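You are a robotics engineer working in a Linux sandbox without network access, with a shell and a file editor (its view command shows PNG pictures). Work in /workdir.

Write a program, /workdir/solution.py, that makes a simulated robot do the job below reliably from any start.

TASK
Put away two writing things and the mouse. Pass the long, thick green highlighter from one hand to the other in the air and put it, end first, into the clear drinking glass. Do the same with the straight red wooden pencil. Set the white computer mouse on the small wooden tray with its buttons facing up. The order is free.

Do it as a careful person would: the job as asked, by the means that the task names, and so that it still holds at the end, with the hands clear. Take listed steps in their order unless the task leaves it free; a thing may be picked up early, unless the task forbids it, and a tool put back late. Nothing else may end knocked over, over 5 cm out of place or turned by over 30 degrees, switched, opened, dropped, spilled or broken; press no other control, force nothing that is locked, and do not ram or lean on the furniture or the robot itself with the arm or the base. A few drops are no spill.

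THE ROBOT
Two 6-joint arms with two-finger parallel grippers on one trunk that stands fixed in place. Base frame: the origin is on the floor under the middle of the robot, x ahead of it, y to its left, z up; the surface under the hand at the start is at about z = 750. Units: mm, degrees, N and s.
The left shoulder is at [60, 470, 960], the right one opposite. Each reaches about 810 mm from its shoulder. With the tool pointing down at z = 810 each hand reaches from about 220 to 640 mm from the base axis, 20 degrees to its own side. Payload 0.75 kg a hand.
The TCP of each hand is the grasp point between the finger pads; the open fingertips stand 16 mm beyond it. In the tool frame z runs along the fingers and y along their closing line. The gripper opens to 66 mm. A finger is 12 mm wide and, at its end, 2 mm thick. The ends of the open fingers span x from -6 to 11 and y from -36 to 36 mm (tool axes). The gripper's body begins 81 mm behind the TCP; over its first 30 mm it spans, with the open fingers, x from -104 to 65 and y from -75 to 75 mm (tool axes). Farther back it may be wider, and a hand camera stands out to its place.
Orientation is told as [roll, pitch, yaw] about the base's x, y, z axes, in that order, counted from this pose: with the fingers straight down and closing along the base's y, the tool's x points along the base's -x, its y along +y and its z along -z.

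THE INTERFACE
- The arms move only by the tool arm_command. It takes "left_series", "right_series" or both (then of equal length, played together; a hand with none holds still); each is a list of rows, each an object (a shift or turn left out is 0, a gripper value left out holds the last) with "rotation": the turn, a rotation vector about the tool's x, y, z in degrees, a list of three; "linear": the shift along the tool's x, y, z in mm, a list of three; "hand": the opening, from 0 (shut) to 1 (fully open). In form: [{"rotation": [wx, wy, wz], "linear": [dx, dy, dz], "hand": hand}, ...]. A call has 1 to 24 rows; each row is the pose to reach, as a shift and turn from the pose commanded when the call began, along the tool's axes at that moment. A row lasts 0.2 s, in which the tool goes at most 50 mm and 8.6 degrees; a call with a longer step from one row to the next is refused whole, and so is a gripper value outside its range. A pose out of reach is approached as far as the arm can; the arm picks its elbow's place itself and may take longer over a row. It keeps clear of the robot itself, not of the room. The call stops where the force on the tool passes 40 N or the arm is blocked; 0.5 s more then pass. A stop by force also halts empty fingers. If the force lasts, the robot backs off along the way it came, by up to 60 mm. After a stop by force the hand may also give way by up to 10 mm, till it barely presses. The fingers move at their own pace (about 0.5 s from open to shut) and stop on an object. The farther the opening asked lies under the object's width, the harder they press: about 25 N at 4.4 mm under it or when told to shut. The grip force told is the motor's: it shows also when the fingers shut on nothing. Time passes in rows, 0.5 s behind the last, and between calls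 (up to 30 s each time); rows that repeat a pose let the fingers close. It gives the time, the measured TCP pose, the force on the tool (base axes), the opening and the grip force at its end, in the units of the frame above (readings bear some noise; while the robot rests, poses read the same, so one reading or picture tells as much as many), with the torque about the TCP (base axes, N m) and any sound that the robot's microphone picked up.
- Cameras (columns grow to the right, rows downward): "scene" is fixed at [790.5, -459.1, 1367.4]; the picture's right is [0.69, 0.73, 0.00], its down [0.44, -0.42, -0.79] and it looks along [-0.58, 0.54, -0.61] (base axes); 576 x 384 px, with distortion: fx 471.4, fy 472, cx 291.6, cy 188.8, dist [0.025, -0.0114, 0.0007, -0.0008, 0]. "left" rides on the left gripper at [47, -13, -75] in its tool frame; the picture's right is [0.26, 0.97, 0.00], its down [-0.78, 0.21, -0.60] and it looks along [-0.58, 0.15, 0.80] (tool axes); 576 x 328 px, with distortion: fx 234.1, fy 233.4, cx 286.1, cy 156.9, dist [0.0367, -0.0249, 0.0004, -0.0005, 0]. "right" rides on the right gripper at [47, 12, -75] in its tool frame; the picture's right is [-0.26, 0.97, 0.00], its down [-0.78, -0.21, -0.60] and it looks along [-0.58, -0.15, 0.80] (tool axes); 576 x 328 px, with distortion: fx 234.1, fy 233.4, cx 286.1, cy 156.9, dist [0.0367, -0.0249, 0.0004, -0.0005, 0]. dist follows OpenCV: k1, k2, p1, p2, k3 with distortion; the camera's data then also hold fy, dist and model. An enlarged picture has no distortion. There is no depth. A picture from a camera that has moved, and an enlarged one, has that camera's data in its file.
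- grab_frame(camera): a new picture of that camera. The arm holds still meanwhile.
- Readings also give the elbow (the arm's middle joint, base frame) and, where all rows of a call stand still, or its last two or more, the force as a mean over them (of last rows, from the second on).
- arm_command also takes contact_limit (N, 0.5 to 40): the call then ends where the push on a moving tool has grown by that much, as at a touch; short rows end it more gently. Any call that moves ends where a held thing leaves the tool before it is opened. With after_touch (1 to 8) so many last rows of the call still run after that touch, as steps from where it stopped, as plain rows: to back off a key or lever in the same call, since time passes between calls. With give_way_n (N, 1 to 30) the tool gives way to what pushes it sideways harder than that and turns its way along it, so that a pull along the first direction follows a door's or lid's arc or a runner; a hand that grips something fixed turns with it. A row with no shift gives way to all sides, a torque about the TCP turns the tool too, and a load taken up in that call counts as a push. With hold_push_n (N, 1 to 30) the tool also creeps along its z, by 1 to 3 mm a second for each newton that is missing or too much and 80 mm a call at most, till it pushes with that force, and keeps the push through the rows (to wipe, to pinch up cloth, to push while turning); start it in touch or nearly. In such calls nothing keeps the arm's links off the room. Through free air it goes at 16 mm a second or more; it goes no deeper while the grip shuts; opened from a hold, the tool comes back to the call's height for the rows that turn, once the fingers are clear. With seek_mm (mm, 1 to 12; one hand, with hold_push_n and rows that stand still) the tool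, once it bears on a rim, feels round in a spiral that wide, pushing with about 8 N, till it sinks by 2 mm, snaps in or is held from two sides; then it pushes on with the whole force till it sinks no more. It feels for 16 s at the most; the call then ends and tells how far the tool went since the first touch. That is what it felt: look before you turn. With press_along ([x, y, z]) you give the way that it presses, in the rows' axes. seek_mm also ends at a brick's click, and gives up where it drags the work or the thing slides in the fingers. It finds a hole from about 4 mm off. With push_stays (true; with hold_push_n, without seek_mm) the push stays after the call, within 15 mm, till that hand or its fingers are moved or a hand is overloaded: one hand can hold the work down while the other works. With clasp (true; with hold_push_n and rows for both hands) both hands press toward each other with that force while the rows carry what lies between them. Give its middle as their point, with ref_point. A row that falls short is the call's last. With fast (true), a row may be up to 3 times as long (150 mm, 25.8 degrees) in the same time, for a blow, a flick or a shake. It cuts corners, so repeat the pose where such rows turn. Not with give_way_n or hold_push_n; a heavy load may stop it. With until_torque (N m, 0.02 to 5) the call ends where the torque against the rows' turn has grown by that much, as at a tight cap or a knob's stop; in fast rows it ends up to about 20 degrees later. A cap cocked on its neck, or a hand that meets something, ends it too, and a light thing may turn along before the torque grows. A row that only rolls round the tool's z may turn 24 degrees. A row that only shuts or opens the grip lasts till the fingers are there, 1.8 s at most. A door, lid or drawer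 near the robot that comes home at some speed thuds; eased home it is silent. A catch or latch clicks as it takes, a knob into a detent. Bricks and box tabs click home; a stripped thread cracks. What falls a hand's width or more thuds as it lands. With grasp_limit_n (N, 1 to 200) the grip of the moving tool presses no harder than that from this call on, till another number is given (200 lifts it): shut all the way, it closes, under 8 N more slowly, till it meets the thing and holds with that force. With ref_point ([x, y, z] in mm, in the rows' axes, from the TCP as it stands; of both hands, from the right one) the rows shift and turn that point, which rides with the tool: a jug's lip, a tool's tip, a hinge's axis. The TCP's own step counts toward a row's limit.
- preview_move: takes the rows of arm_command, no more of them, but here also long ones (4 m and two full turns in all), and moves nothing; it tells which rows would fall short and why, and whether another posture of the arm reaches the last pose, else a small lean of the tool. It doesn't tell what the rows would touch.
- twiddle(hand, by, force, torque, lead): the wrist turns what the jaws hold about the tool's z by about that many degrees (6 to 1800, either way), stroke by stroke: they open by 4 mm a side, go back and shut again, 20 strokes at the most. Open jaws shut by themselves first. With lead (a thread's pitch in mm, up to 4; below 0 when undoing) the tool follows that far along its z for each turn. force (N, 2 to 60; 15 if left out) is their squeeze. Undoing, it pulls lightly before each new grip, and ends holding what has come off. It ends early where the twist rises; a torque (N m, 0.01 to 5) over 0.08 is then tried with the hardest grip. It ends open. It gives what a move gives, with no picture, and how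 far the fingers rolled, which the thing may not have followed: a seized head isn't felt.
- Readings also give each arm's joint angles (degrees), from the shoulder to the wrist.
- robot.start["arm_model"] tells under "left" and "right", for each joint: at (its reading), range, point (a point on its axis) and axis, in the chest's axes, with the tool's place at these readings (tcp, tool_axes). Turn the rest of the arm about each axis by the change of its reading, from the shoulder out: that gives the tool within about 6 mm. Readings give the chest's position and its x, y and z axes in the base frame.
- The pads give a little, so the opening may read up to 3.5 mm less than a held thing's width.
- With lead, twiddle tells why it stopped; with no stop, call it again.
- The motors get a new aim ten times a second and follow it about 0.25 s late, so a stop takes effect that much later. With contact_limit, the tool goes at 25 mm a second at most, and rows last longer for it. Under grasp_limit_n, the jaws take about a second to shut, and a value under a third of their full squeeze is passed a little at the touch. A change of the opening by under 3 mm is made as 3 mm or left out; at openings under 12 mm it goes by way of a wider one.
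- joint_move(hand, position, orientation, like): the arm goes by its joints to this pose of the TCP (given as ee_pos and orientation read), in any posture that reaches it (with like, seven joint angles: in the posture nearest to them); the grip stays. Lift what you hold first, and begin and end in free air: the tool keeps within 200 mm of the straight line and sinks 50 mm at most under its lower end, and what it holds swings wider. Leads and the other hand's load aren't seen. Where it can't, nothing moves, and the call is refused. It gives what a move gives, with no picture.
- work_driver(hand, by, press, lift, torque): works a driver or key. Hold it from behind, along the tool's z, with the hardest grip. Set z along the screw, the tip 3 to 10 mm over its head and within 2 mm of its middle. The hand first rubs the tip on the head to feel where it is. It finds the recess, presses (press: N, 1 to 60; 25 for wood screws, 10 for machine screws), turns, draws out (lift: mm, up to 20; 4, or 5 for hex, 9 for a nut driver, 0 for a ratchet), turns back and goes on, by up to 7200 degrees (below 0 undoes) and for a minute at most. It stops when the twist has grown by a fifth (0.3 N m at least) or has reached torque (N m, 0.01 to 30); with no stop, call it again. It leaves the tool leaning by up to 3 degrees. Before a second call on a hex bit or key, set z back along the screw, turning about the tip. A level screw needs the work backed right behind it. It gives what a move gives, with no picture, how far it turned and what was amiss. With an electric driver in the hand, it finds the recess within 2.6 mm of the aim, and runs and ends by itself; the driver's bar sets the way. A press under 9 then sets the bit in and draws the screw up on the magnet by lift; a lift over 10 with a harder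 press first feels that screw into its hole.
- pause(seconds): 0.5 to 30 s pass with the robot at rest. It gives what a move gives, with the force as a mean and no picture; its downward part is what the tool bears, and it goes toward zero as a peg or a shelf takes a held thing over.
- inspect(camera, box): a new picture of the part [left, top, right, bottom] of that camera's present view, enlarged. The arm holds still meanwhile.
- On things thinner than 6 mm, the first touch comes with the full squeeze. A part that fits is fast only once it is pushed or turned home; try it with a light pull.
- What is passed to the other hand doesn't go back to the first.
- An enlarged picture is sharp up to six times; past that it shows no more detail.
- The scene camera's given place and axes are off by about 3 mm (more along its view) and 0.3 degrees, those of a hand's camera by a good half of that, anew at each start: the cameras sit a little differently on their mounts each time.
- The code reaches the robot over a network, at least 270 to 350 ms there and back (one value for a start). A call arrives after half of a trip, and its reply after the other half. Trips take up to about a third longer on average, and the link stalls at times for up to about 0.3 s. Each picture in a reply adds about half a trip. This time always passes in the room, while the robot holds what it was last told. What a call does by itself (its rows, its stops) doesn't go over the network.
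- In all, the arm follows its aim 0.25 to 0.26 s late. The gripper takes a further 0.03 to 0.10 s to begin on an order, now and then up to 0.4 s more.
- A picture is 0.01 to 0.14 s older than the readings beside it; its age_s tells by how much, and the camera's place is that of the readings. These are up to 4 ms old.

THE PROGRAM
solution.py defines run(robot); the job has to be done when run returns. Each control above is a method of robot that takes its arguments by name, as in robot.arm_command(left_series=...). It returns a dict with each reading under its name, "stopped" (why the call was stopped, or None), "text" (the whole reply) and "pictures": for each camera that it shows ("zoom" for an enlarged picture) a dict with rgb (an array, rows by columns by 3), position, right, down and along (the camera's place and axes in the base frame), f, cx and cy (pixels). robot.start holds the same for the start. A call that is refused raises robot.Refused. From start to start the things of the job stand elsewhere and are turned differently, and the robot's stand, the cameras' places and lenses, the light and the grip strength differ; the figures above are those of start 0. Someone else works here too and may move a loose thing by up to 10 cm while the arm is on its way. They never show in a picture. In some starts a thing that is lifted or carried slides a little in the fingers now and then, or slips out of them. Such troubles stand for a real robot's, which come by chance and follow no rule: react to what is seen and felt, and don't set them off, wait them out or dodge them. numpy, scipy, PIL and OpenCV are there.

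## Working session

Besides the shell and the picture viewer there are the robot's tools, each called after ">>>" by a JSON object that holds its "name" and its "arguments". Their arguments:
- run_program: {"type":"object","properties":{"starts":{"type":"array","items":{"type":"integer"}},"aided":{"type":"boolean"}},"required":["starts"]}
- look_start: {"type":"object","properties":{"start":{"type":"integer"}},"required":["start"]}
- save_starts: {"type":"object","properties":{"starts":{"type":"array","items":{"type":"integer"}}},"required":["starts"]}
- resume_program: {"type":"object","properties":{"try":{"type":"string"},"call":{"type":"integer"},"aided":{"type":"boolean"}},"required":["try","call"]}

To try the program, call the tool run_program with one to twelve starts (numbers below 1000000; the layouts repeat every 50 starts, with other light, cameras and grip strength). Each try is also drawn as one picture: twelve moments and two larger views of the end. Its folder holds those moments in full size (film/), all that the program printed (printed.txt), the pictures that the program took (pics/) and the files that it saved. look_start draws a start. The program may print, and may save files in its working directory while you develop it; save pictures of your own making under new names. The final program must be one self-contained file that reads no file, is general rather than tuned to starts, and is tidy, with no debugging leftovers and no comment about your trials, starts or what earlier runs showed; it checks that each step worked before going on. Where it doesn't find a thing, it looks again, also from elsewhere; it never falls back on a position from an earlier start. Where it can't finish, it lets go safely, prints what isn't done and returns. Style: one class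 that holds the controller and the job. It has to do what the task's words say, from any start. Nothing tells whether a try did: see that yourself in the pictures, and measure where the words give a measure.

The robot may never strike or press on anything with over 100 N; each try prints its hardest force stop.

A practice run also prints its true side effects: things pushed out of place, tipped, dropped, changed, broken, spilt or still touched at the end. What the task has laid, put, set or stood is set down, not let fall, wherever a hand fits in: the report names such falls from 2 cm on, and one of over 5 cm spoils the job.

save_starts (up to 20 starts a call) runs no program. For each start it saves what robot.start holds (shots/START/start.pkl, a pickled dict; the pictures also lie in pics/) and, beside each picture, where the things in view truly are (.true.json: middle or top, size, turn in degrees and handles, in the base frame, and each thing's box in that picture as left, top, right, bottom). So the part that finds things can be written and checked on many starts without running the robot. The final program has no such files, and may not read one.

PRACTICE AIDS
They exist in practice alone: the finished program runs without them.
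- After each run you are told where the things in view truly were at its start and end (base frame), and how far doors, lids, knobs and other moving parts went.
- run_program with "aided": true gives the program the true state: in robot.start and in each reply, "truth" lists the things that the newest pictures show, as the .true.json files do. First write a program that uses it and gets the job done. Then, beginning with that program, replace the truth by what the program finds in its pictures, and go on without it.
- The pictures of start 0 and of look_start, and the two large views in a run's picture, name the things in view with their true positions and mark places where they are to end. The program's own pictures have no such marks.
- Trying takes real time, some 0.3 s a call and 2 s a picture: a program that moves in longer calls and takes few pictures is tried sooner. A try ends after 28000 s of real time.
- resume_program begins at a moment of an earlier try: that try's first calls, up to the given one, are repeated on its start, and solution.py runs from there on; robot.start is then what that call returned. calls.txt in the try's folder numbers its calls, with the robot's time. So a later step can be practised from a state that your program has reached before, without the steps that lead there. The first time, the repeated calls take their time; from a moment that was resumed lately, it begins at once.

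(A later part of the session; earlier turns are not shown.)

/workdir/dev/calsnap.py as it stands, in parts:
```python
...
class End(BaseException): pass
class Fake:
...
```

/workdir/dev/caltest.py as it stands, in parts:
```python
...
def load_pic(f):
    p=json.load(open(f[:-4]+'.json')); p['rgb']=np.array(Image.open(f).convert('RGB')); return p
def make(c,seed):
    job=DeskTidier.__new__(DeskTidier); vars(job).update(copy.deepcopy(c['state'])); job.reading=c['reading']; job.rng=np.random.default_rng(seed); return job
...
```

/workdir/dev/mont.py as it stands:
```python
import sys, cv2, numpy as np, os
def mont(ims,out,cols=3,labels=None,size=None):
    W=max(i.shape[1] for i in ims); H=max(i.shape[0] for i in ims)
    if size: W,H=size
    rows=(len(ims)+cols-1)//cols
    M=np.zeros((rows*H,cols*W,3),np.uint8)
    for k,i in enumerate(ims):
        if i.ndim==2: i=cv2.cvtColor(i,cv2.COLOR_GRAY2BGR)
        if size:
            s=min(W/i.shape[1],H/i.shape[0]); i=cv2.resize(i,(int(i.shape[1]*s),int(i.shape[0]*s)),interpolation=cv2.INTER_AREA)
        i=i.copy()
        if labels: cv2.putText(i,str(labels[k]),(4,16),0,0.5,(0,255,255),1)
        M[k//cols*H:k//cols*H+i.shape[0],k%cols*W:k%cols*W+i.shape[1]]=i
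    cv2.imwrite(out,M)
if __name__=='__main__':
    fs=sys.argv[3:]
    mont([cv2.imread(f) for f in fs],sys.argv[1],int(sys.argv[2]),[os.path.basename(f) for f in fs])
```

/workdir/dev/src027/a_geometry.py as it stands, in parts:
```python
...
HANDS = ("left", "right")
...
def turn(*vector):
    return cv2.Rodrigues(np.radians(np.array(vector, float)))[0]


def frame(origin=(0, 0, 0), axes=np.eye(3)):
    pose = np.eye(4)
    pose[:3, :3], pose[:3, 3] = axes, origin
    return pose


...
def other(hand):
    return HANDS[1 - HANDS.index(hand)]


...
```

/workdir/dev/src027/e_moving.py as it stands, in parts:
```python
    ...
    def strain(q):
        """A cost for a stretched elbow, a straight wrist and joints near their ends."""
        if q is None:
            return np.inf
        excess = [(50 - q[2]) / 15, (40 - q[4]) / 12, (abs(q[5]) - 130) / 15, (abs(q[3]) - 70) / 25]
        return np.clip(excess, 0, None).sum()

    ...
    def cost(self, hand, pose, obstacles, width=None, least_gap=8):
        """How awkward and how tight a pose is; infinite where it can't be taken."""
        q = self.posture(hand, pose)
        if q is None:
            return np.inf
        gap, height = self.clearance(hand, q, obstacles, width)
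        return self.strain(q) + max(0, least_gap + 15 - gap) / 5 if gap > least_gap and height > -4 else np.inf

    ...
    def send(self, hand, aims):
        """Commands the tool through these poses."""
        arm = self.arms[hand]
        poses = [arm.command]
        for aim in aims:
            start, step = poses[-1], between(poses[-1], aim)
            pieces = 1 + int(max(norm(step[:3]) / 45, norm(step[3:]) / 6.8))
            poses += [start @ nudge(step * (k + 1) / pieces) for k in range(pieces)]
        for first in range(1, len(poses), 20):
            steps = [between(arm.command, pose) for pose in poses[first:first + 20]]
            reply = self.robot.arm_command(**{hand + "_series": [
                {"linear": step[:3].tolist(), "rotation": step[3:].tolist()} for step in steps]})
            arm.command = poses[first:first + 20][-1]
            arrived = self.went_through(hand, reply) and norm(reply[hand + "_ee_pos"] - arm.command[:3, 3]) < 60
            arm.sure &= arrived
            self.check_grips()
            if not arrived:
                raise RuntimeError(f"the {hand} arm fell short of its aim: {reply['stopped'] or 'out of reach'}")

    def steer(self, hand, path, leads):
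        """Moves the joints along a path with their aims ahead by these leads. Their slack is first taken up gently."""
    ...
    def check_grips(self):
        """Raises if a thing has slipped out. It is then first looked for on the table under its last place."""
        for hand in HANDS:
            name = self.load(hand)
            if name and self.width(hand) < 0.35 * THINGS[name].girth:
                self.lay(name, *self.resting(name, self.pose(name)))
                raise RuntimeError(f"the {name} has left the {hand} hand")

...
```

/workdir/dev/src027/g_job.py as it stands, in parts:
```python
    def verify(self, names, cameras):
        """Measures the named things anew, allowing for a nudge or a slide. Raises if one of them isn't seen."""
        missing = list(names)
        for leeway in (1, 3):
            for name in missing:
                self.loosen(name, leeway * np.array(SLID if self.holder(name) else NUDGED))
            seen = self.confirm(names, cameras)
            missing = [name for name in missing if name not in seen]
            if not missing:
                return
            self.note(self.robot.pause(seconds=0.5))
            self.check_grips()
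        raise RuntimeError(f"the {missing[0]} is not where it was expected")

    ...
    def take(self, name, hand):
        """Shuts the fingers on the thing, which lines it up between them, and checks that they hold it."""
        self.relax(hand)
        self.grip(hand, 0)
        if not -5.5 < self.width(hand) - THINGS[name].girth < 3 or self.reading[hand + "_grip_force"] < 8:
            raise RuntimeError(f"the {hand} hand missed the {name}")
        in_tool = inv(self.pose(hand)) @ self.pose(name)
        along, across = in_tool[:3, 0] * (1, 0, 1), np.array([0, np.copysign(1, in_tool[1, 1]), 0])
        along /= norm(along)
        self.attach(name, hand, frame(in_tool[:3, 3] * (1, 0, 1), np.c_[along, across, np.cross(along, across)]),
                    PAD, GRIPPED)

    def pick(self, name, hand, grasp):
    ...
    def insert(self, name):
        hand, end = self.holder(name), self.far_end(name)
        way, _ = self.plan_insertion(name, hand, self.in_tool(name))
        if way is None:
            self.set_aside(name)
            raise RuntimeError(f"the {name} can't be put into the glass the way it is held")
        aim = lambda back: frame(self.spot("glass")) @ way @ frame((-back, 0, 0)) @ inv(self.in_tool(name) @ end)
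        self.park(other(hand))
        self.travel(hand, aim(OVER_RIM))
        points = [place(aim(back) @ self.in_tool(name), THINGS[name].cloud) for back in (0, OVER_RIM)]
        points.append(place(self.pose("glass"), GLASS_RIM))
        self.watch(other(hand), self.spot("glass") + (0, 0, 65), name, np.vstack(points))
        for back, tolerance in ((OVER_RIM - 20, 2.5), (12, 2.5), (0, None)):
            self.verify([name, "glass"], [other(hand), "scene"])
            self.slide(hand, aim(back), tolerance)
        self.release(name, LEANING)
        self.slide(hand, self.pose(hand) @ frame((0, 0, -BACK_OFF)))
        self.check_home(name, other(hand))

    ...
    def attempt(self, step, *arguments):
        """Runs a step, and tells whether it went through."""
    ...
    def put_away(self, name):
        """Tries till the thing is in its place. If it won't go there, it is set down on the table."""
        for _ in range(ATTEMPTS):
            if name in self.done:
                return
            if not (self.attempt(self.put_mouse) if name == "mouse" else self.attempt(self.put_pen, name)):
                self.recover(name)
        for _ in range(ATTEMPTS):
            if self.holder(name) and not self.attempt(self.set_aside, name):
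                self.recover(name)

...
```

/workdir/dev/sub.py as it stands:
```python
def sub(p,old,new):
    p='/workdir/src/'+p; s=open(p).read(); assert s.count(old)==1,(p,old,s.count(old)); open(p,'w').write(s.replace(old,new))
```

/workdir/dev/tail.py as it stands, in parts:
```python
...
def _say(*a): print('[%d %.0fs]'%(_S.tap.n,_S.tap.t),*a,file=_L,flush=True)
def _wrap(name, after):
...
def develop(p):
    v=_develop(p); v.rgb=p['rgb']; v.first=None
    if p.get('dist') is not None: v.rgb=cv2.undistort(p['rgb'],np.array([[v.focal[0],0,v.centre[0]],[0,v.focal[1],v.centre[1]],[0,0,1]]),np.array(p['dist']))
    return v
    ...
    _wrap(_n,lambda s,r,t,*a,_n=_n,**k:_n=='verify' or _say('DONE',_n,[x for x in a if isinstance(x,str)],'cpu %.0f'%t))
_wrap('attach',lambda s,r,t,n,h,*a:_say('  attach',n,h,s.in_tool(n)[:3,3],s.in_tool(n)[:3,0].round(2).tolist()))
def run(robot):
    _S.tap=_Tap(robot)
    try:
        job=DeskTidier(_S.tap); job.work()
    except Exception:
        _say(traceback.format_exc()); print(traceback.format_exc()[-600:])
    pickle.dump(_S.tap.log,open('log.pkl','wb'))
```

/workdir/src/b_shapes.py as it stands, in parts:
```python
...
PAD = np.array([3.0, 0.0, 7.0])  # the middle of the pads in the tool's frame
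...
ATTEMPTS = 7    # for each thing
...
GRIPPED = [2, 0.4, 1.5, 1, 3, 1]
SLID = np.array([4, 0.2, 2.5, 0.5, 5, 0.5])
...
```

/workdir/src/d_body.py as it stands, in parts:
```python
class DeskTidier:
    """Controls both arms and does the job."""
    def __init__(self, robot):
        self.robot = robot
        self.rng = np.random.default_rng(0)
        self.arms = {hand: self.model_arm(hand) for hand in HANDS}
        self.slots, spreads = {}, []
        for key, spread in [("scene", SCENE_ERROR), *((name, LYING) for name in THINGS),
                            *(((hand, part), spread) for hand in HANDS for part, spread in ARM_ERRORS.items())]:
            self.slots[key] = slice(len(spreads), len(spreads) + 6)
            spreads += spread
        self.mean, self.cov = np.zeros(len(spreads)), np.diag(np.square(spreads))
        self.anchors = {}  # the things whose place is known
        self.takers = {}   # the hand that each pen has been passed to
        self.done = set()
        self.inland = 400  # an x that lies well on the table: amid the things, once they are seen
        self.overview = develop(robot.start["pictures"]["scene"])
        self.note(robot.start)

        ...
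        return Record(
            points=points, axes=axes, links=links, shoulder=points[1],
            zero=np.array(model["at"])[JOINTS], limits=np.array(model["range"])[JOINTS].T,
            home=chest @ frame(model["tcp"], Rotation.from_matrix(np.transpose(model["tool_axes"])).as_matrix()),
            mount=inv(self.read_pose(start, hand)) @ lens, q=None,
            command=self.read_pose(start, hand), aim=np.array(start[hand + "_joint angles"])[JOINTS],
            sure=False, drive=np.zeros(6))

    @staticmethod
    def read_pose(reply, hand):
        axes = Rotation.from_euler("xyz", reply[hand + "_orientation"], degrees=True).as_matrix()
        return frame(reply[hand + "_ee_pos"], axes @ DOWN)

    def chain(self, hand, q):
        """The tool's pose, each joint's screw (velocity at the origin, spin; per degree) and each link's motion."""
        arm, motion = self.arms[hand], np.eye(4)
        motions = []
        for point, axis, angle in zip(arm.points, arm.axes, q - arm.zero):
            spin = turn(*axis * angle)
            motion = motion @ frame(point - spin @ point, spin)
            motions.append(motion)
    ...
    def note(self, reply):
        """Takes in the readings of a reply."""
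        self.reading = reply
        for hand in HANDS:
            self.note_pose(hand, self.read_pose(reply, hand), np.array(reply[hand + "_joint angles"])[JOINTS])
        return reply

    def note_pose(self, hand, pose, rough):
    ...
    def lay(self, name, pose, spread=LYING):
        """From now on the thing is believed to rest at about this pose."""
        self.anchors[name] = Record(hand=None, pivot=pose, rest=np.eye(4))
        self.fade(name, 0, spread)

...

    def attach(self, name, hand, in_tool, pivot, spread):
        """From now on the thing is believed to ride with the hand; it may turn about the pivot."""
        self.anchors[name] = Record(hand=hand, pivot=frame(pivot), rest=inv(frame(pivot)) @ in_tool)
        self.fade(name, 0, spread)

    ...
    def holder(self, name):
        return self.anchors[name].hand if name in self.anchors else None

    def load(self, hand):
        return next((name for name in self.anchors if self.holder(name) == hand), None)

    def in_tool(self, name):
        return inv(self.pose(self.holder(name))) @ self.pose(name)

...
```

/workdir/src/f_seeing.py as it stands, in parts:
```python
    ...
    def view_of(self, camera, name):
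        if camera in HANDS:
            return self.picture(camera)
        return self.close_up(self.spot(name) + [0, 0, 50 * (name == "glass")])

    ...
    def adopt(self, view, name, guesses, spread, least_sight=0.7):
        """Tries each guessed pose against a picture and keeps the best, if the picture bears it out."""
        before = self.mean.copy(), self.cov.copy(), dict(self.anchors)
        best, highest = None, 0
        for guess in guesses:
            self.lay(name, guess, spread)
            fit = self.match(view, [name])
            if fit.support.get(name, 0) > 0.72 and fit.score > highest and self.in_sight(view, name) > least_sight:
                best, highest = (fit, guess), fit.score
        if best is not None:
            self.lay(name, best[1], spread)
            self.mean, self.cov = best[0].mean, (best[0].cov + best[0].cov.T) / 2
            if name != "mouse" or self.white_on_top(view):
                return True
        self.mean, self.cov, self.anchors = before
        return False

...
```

View /workdir/dev/a.png

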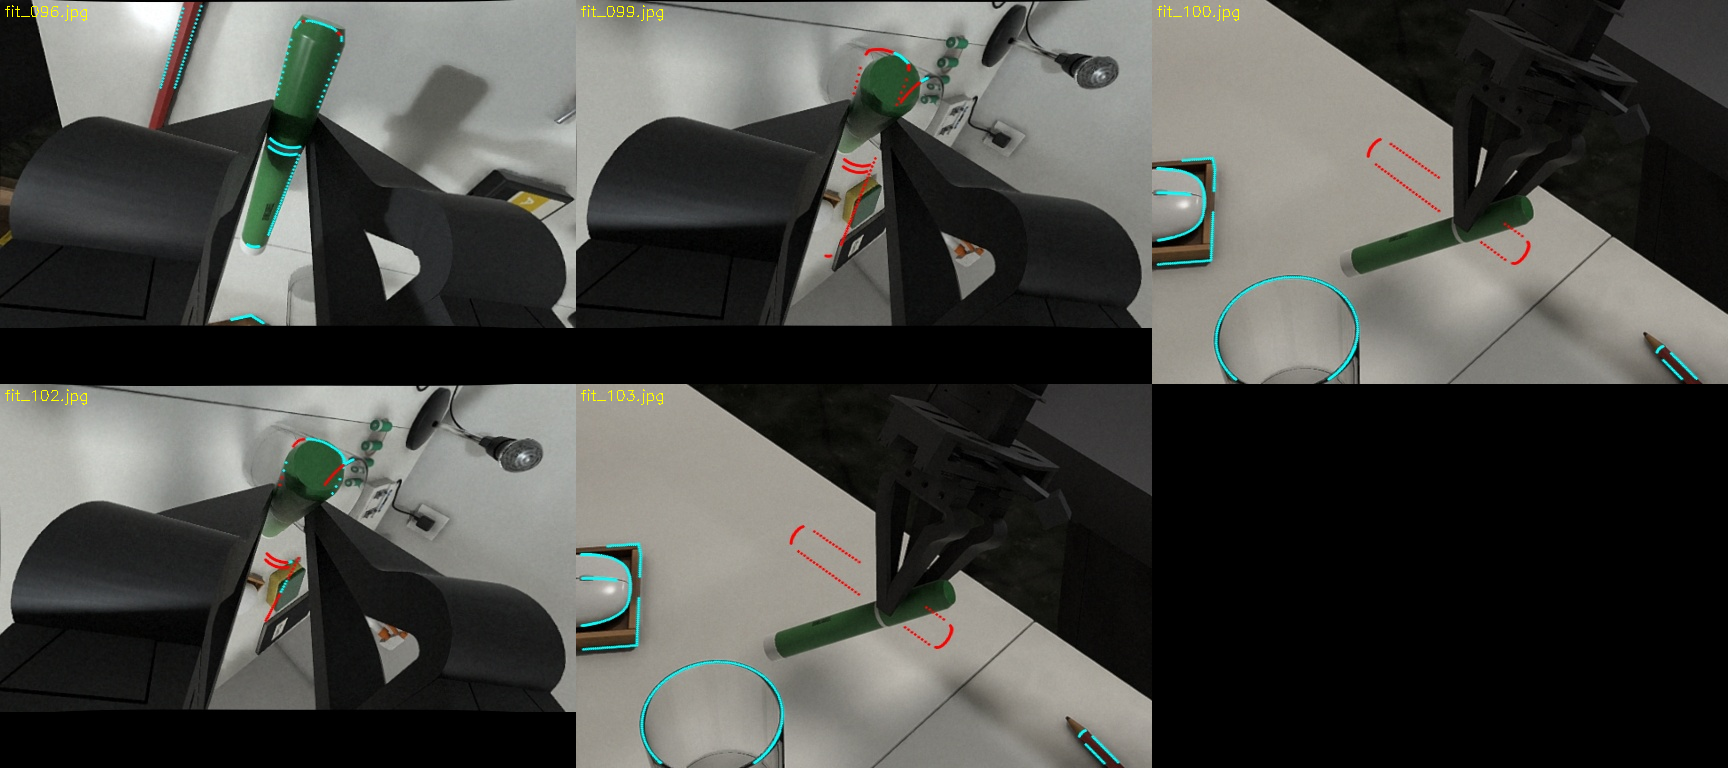

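```bash
cd /workdir && python3 - <<'EOF'
import cv2,sys
sys.path.insert(0,'dev')
from mont import mont
R='runs/028_start170/'
a=[cv2.imread(R+f) for f in('fit_191.jpg','fit_192.jpg')]
mont([cv2.resize(i,None,fx=1.6,fy=1.6) for i in a],'dev/a.png',2)
EOF
```

```text
(no output)
```

View /workdir/dev/a.png

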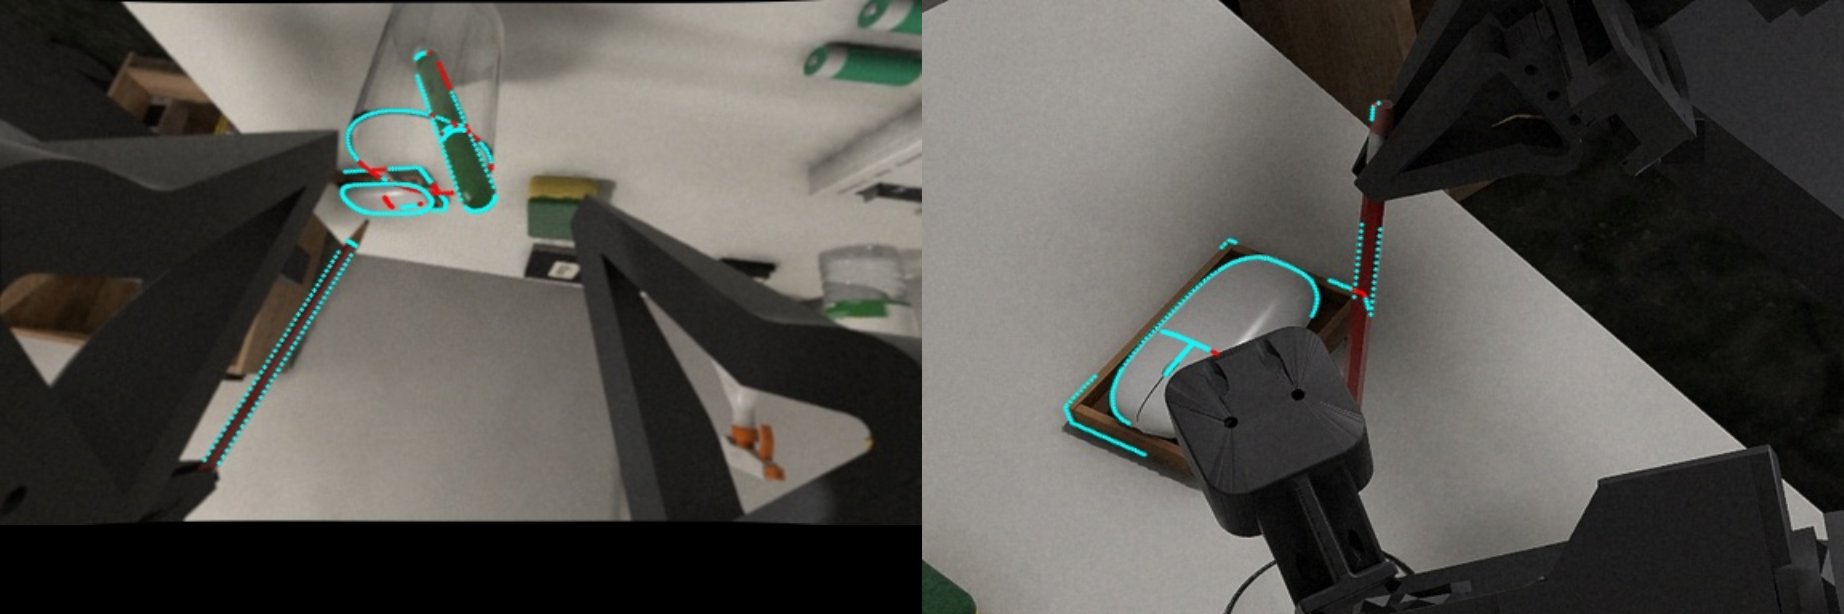

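```bash
cd /workdir && python3 - <<'EOF'
import sys; sys.path.insert(0,'dev')
from sub import sub
sub('e_moving.py','''        excess = [(50 - q[2]) / 15, (40 - q[4]) / 12, (abs(q[5]) - 130) / 15, (abs(q[3]) - 70) / 25]
''','''        excess = [(50 - q[2]) / 15, (44 - q[2]) / 4, (40 - q[4]) / 12, (abs(q[5]) - 130) / 15, (abs(q[3]) - 70) / 25]
''')
sub('e_moving.py','''    @staticmethod
    def cheapest(options, further_cost):
        """Of (cost, option) pairs, the option with the lowest total cost, or None; and that cost."""
        best, lowest = None, np.inf
''','''    def cheapest(self, options, further_cost):
        """Of (cost, option) pairs, the option with the lowest total cost, or None; and that cost."""
        best, lowest = None, np.inf
        options = [(cost + self.variety * self.rng.random(), option) for cost, option in options]
''')
sub('d_body.py','''        self.done = set()
''','''        self.done = set()
        self.variety = 0   # a random cost on each option, so that a plan that keeps failing gives way to another
''')
sub('g_job.py','''        for _ in range(ATTEMPTS):
            if name in self.done:
                return
''','''        for tried in range(ATTEMPTS):
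            if name in self.done:
                return
            self.variety = 4 * (tried > 1)
''')
sub('f_seeing.py','''        """Tries each guessed pose against a picture and keeps the best, if the picture bears it out."""
        before = self.mean.copy(), self.cov.copy(), dict(self.anchors)
        best, highest = None, 0
        for guess in guesses:
            self.lay(name, guess, spread)
''','''        """Tries each guessed pose, in the hand if one holds the thing, and keeps the best if the picture agrees."""
        before = self.mean.copy(), self.cov.copy(), dict(self.anchors)
        assume = partial(self.attach, hand=self.holder(name)) if self.holder(name) else self.lay
        best, highest = None, 0
        for guess in guesses:
            assume(name, guess, spread)
''')
sub('f_seeing.py','''            self.lay(name, best[1], spread)
''','''            assume(name, best[1], spread)
''')
sub('d_body.py','''    def attach(self, name, hand, in_tool, pivot, spread):
        """From now on the thing is believed to ride with the hand; it may turn about the pivot."""
        self.anchors[name] = Record(hand=hand, pivot=frame(pivot), rest=inv(frame(pivot)) @ in_tool)
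''','''    def attach(self, name, in_tool, spread, hand):
        """From now on the thing is believed to ride with the hand; it may turn about the pads."""
        self.anchors[name] = Record(hand=hand, pivot=frame(PAD), rest=frame(-PAD) @ in_tool)
''')
sub('g_job.py','''        self.attach(name, hand, frame(in_tool[:3, 3] * (1, 0, 1), np.c_[along, across, np.cross(along, across)]),
                    PAD, GRIPPED)
''','''        lined_up = frame(in_tool[:3, 3] * (1, 0, 1), np.c_[along, across, np.cross(along, across)])
        self.attach(name, lined_up, GRIPPED, hand)
''')
sub('g_job.py','''    def verify(self, names, cameras):
''','''    def found_in_fingers(self, name):
        """Looks for a held thing wherever it may have swung and slid to between the pads."""
        guesses = [frame(PAD, turn(0, angle, 0)) @ frame(-PAD) @ self.in_tool(name) @ frame((shift, 0, 0))
                   for angle in range(-90, 91, 15) for shift in (-18, 0, 18)]
        return any(self.adopt(self.view_of(camera, name), name, guesses, 1.5 * SLID, least_sight=0.3)
                   for camera in ("scene", self.holder(name)))

    def verify(self, names, cameras):
''')
sub('g_job.py','''            self.check_grips()
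        raise RuntimeError(f"the {missing[0]} is not where it was expected")
''','''            self.check_grips()
        if self.holder(missing[0]) and self.found_in_fingers(missing[0]):
            raise RuntimeError(f"the {missing[0]} has shifted in the fingers")
        raise RuntimeError(f"the {missing[0]} is not where it was expected")
''')
sub('g_job.py','''            self.verify([name, "glass"], [other(hand), "scene"])
''','''            self.verify([name, "glass"], [other(hand), "scene", hand])
''')
sub('g_job.py','''            for hand in HANDS:
                self.attempt(self.park, hand)
            for name in sorted''','''            for hand in HANDS:
                if not self.attempt(self.park, hand) and not self.load(hand):
                    self.attempt(self.back_away, hand)
            for name in sorted''')
sub('../dev/tail.py',"_wrap('attach',lambda s,r,t,n,h,*a:_say('  attach',n,h,","_wrap('take',lambda s,r,t,n,h,*a:_say('  attach',n,h,")
EOF
grep -n "attach" src/*.py dev/drop*.py; ./build.sh; cat runs/028_start171/calls.txt | sed -n 95,106p | cut -c1-120
```

```text
src/d_body.py:134:    def attach(self, name, in_tool, spread, hand):
src/f_seeing.py:57:        assume = partial(self.attach, hand=self.holder(name)) if self.holder(name) else self.lay
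src/g_job.py:68:        self.attach(name, lined_up, GRIPPED, hand)
95 197.6 s arm_command
96 197.9 s grab_frame
97 200.1 s arm_command
98 204.8 s arm_command
99 205.1 s grab_frame
100 205.9 s inspect
101 207.8 s pause
102 208.2 s grab_frame
103 208.9 s inspect
104 210.9 s pause
105 211.2 s inspect
106 214.0 s arm_command
```

```bash
cd /workdir && cat > dev/statesnap.py <<'EOF'
"""statesnap.py RUNDIR CALL OUT: replays a run with its own solution up to a call; pickles the state and the last pictures"""
src=open('/workdir/dev/calsnap.py').read().split("R=Fake(d)")[0]
exec(src)
R=Fake(d); N=int(sys.argv[2]); pics=[]; _p=DeskTidier.picture
def picture(job,camera,box=None):
    v=_p(job,camera,box); pics.append((camera,R.file))
    if R.n>=N:
        pickle.dump(dict(pics=pics[-4:],state=copy.deepcopy({k:v for k,v in vars(job).items() if k in('arms','mean','cov','anchors','slots','done','takers','inland')}),reading={k:v for k,v in job.reading.items() if 'grip' in k}),open('/workdir/cases/'+sys.argv[3],'wb')); raise End('saved')
    return v
DeskTidier.picture=picture
try: run(R)
except End as e: print(e,R.n)
EOF
python3 dev/statesnap.py runs/028_start171 103 swing.pkl && cat > dev/swing.py <<'EOF'
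exec(open('/workdir/dev/caltest.py').read().split("def first")[0])
c=pickle.load(open('/workdir/cases/swing.pkl','rb')); print(c['pics'])
for cam,f in c['pics'][-2:]:
  for seed in range(3):
    job=make(c,seed); v=develop(load_pic(f)); v.camera=cam; job.view_of=lambda *a:v; t=time.process_time()
    ok=job.found_in_fingers('highlighter'); p=job.in_tool('highlighter'); print(cam,ok,p[:3,3],np.degrees(np.arctan2(p[2,0],p[0,0])),time.process_time()-t)
EOF
python3 dev/swing.py
```

```text
saved 103
[('left', '/workdir/runs/028_start171/pics/123_left.png'), ('scene', '/workdir/runs/028_start171/pics/124_zoom.png'), ('left', '/workdir/runs/028_start171/pics/126_left.png'), ('scene', '/workdir/runs/028_start171/pics/128_zoom.png')]
left True [-10.6  -0.1  29.7] -47.81672041699719 2.042215323
left True [-10.6  -0.1  29.7] -47.81664233082633 2.074188467
left True [-10.6  -0.1  29.7] -47.81655984874804 2.134977319
scene True [-12.2   0.1  30.1] -48.048126301847326 2.243422498
scene True [-12.2   0.1  30.1] -48.04818726047054 2.240169334999999
scene True [-12.2   0.1  30.1] -48.048045726991994 2.275652324000001
```

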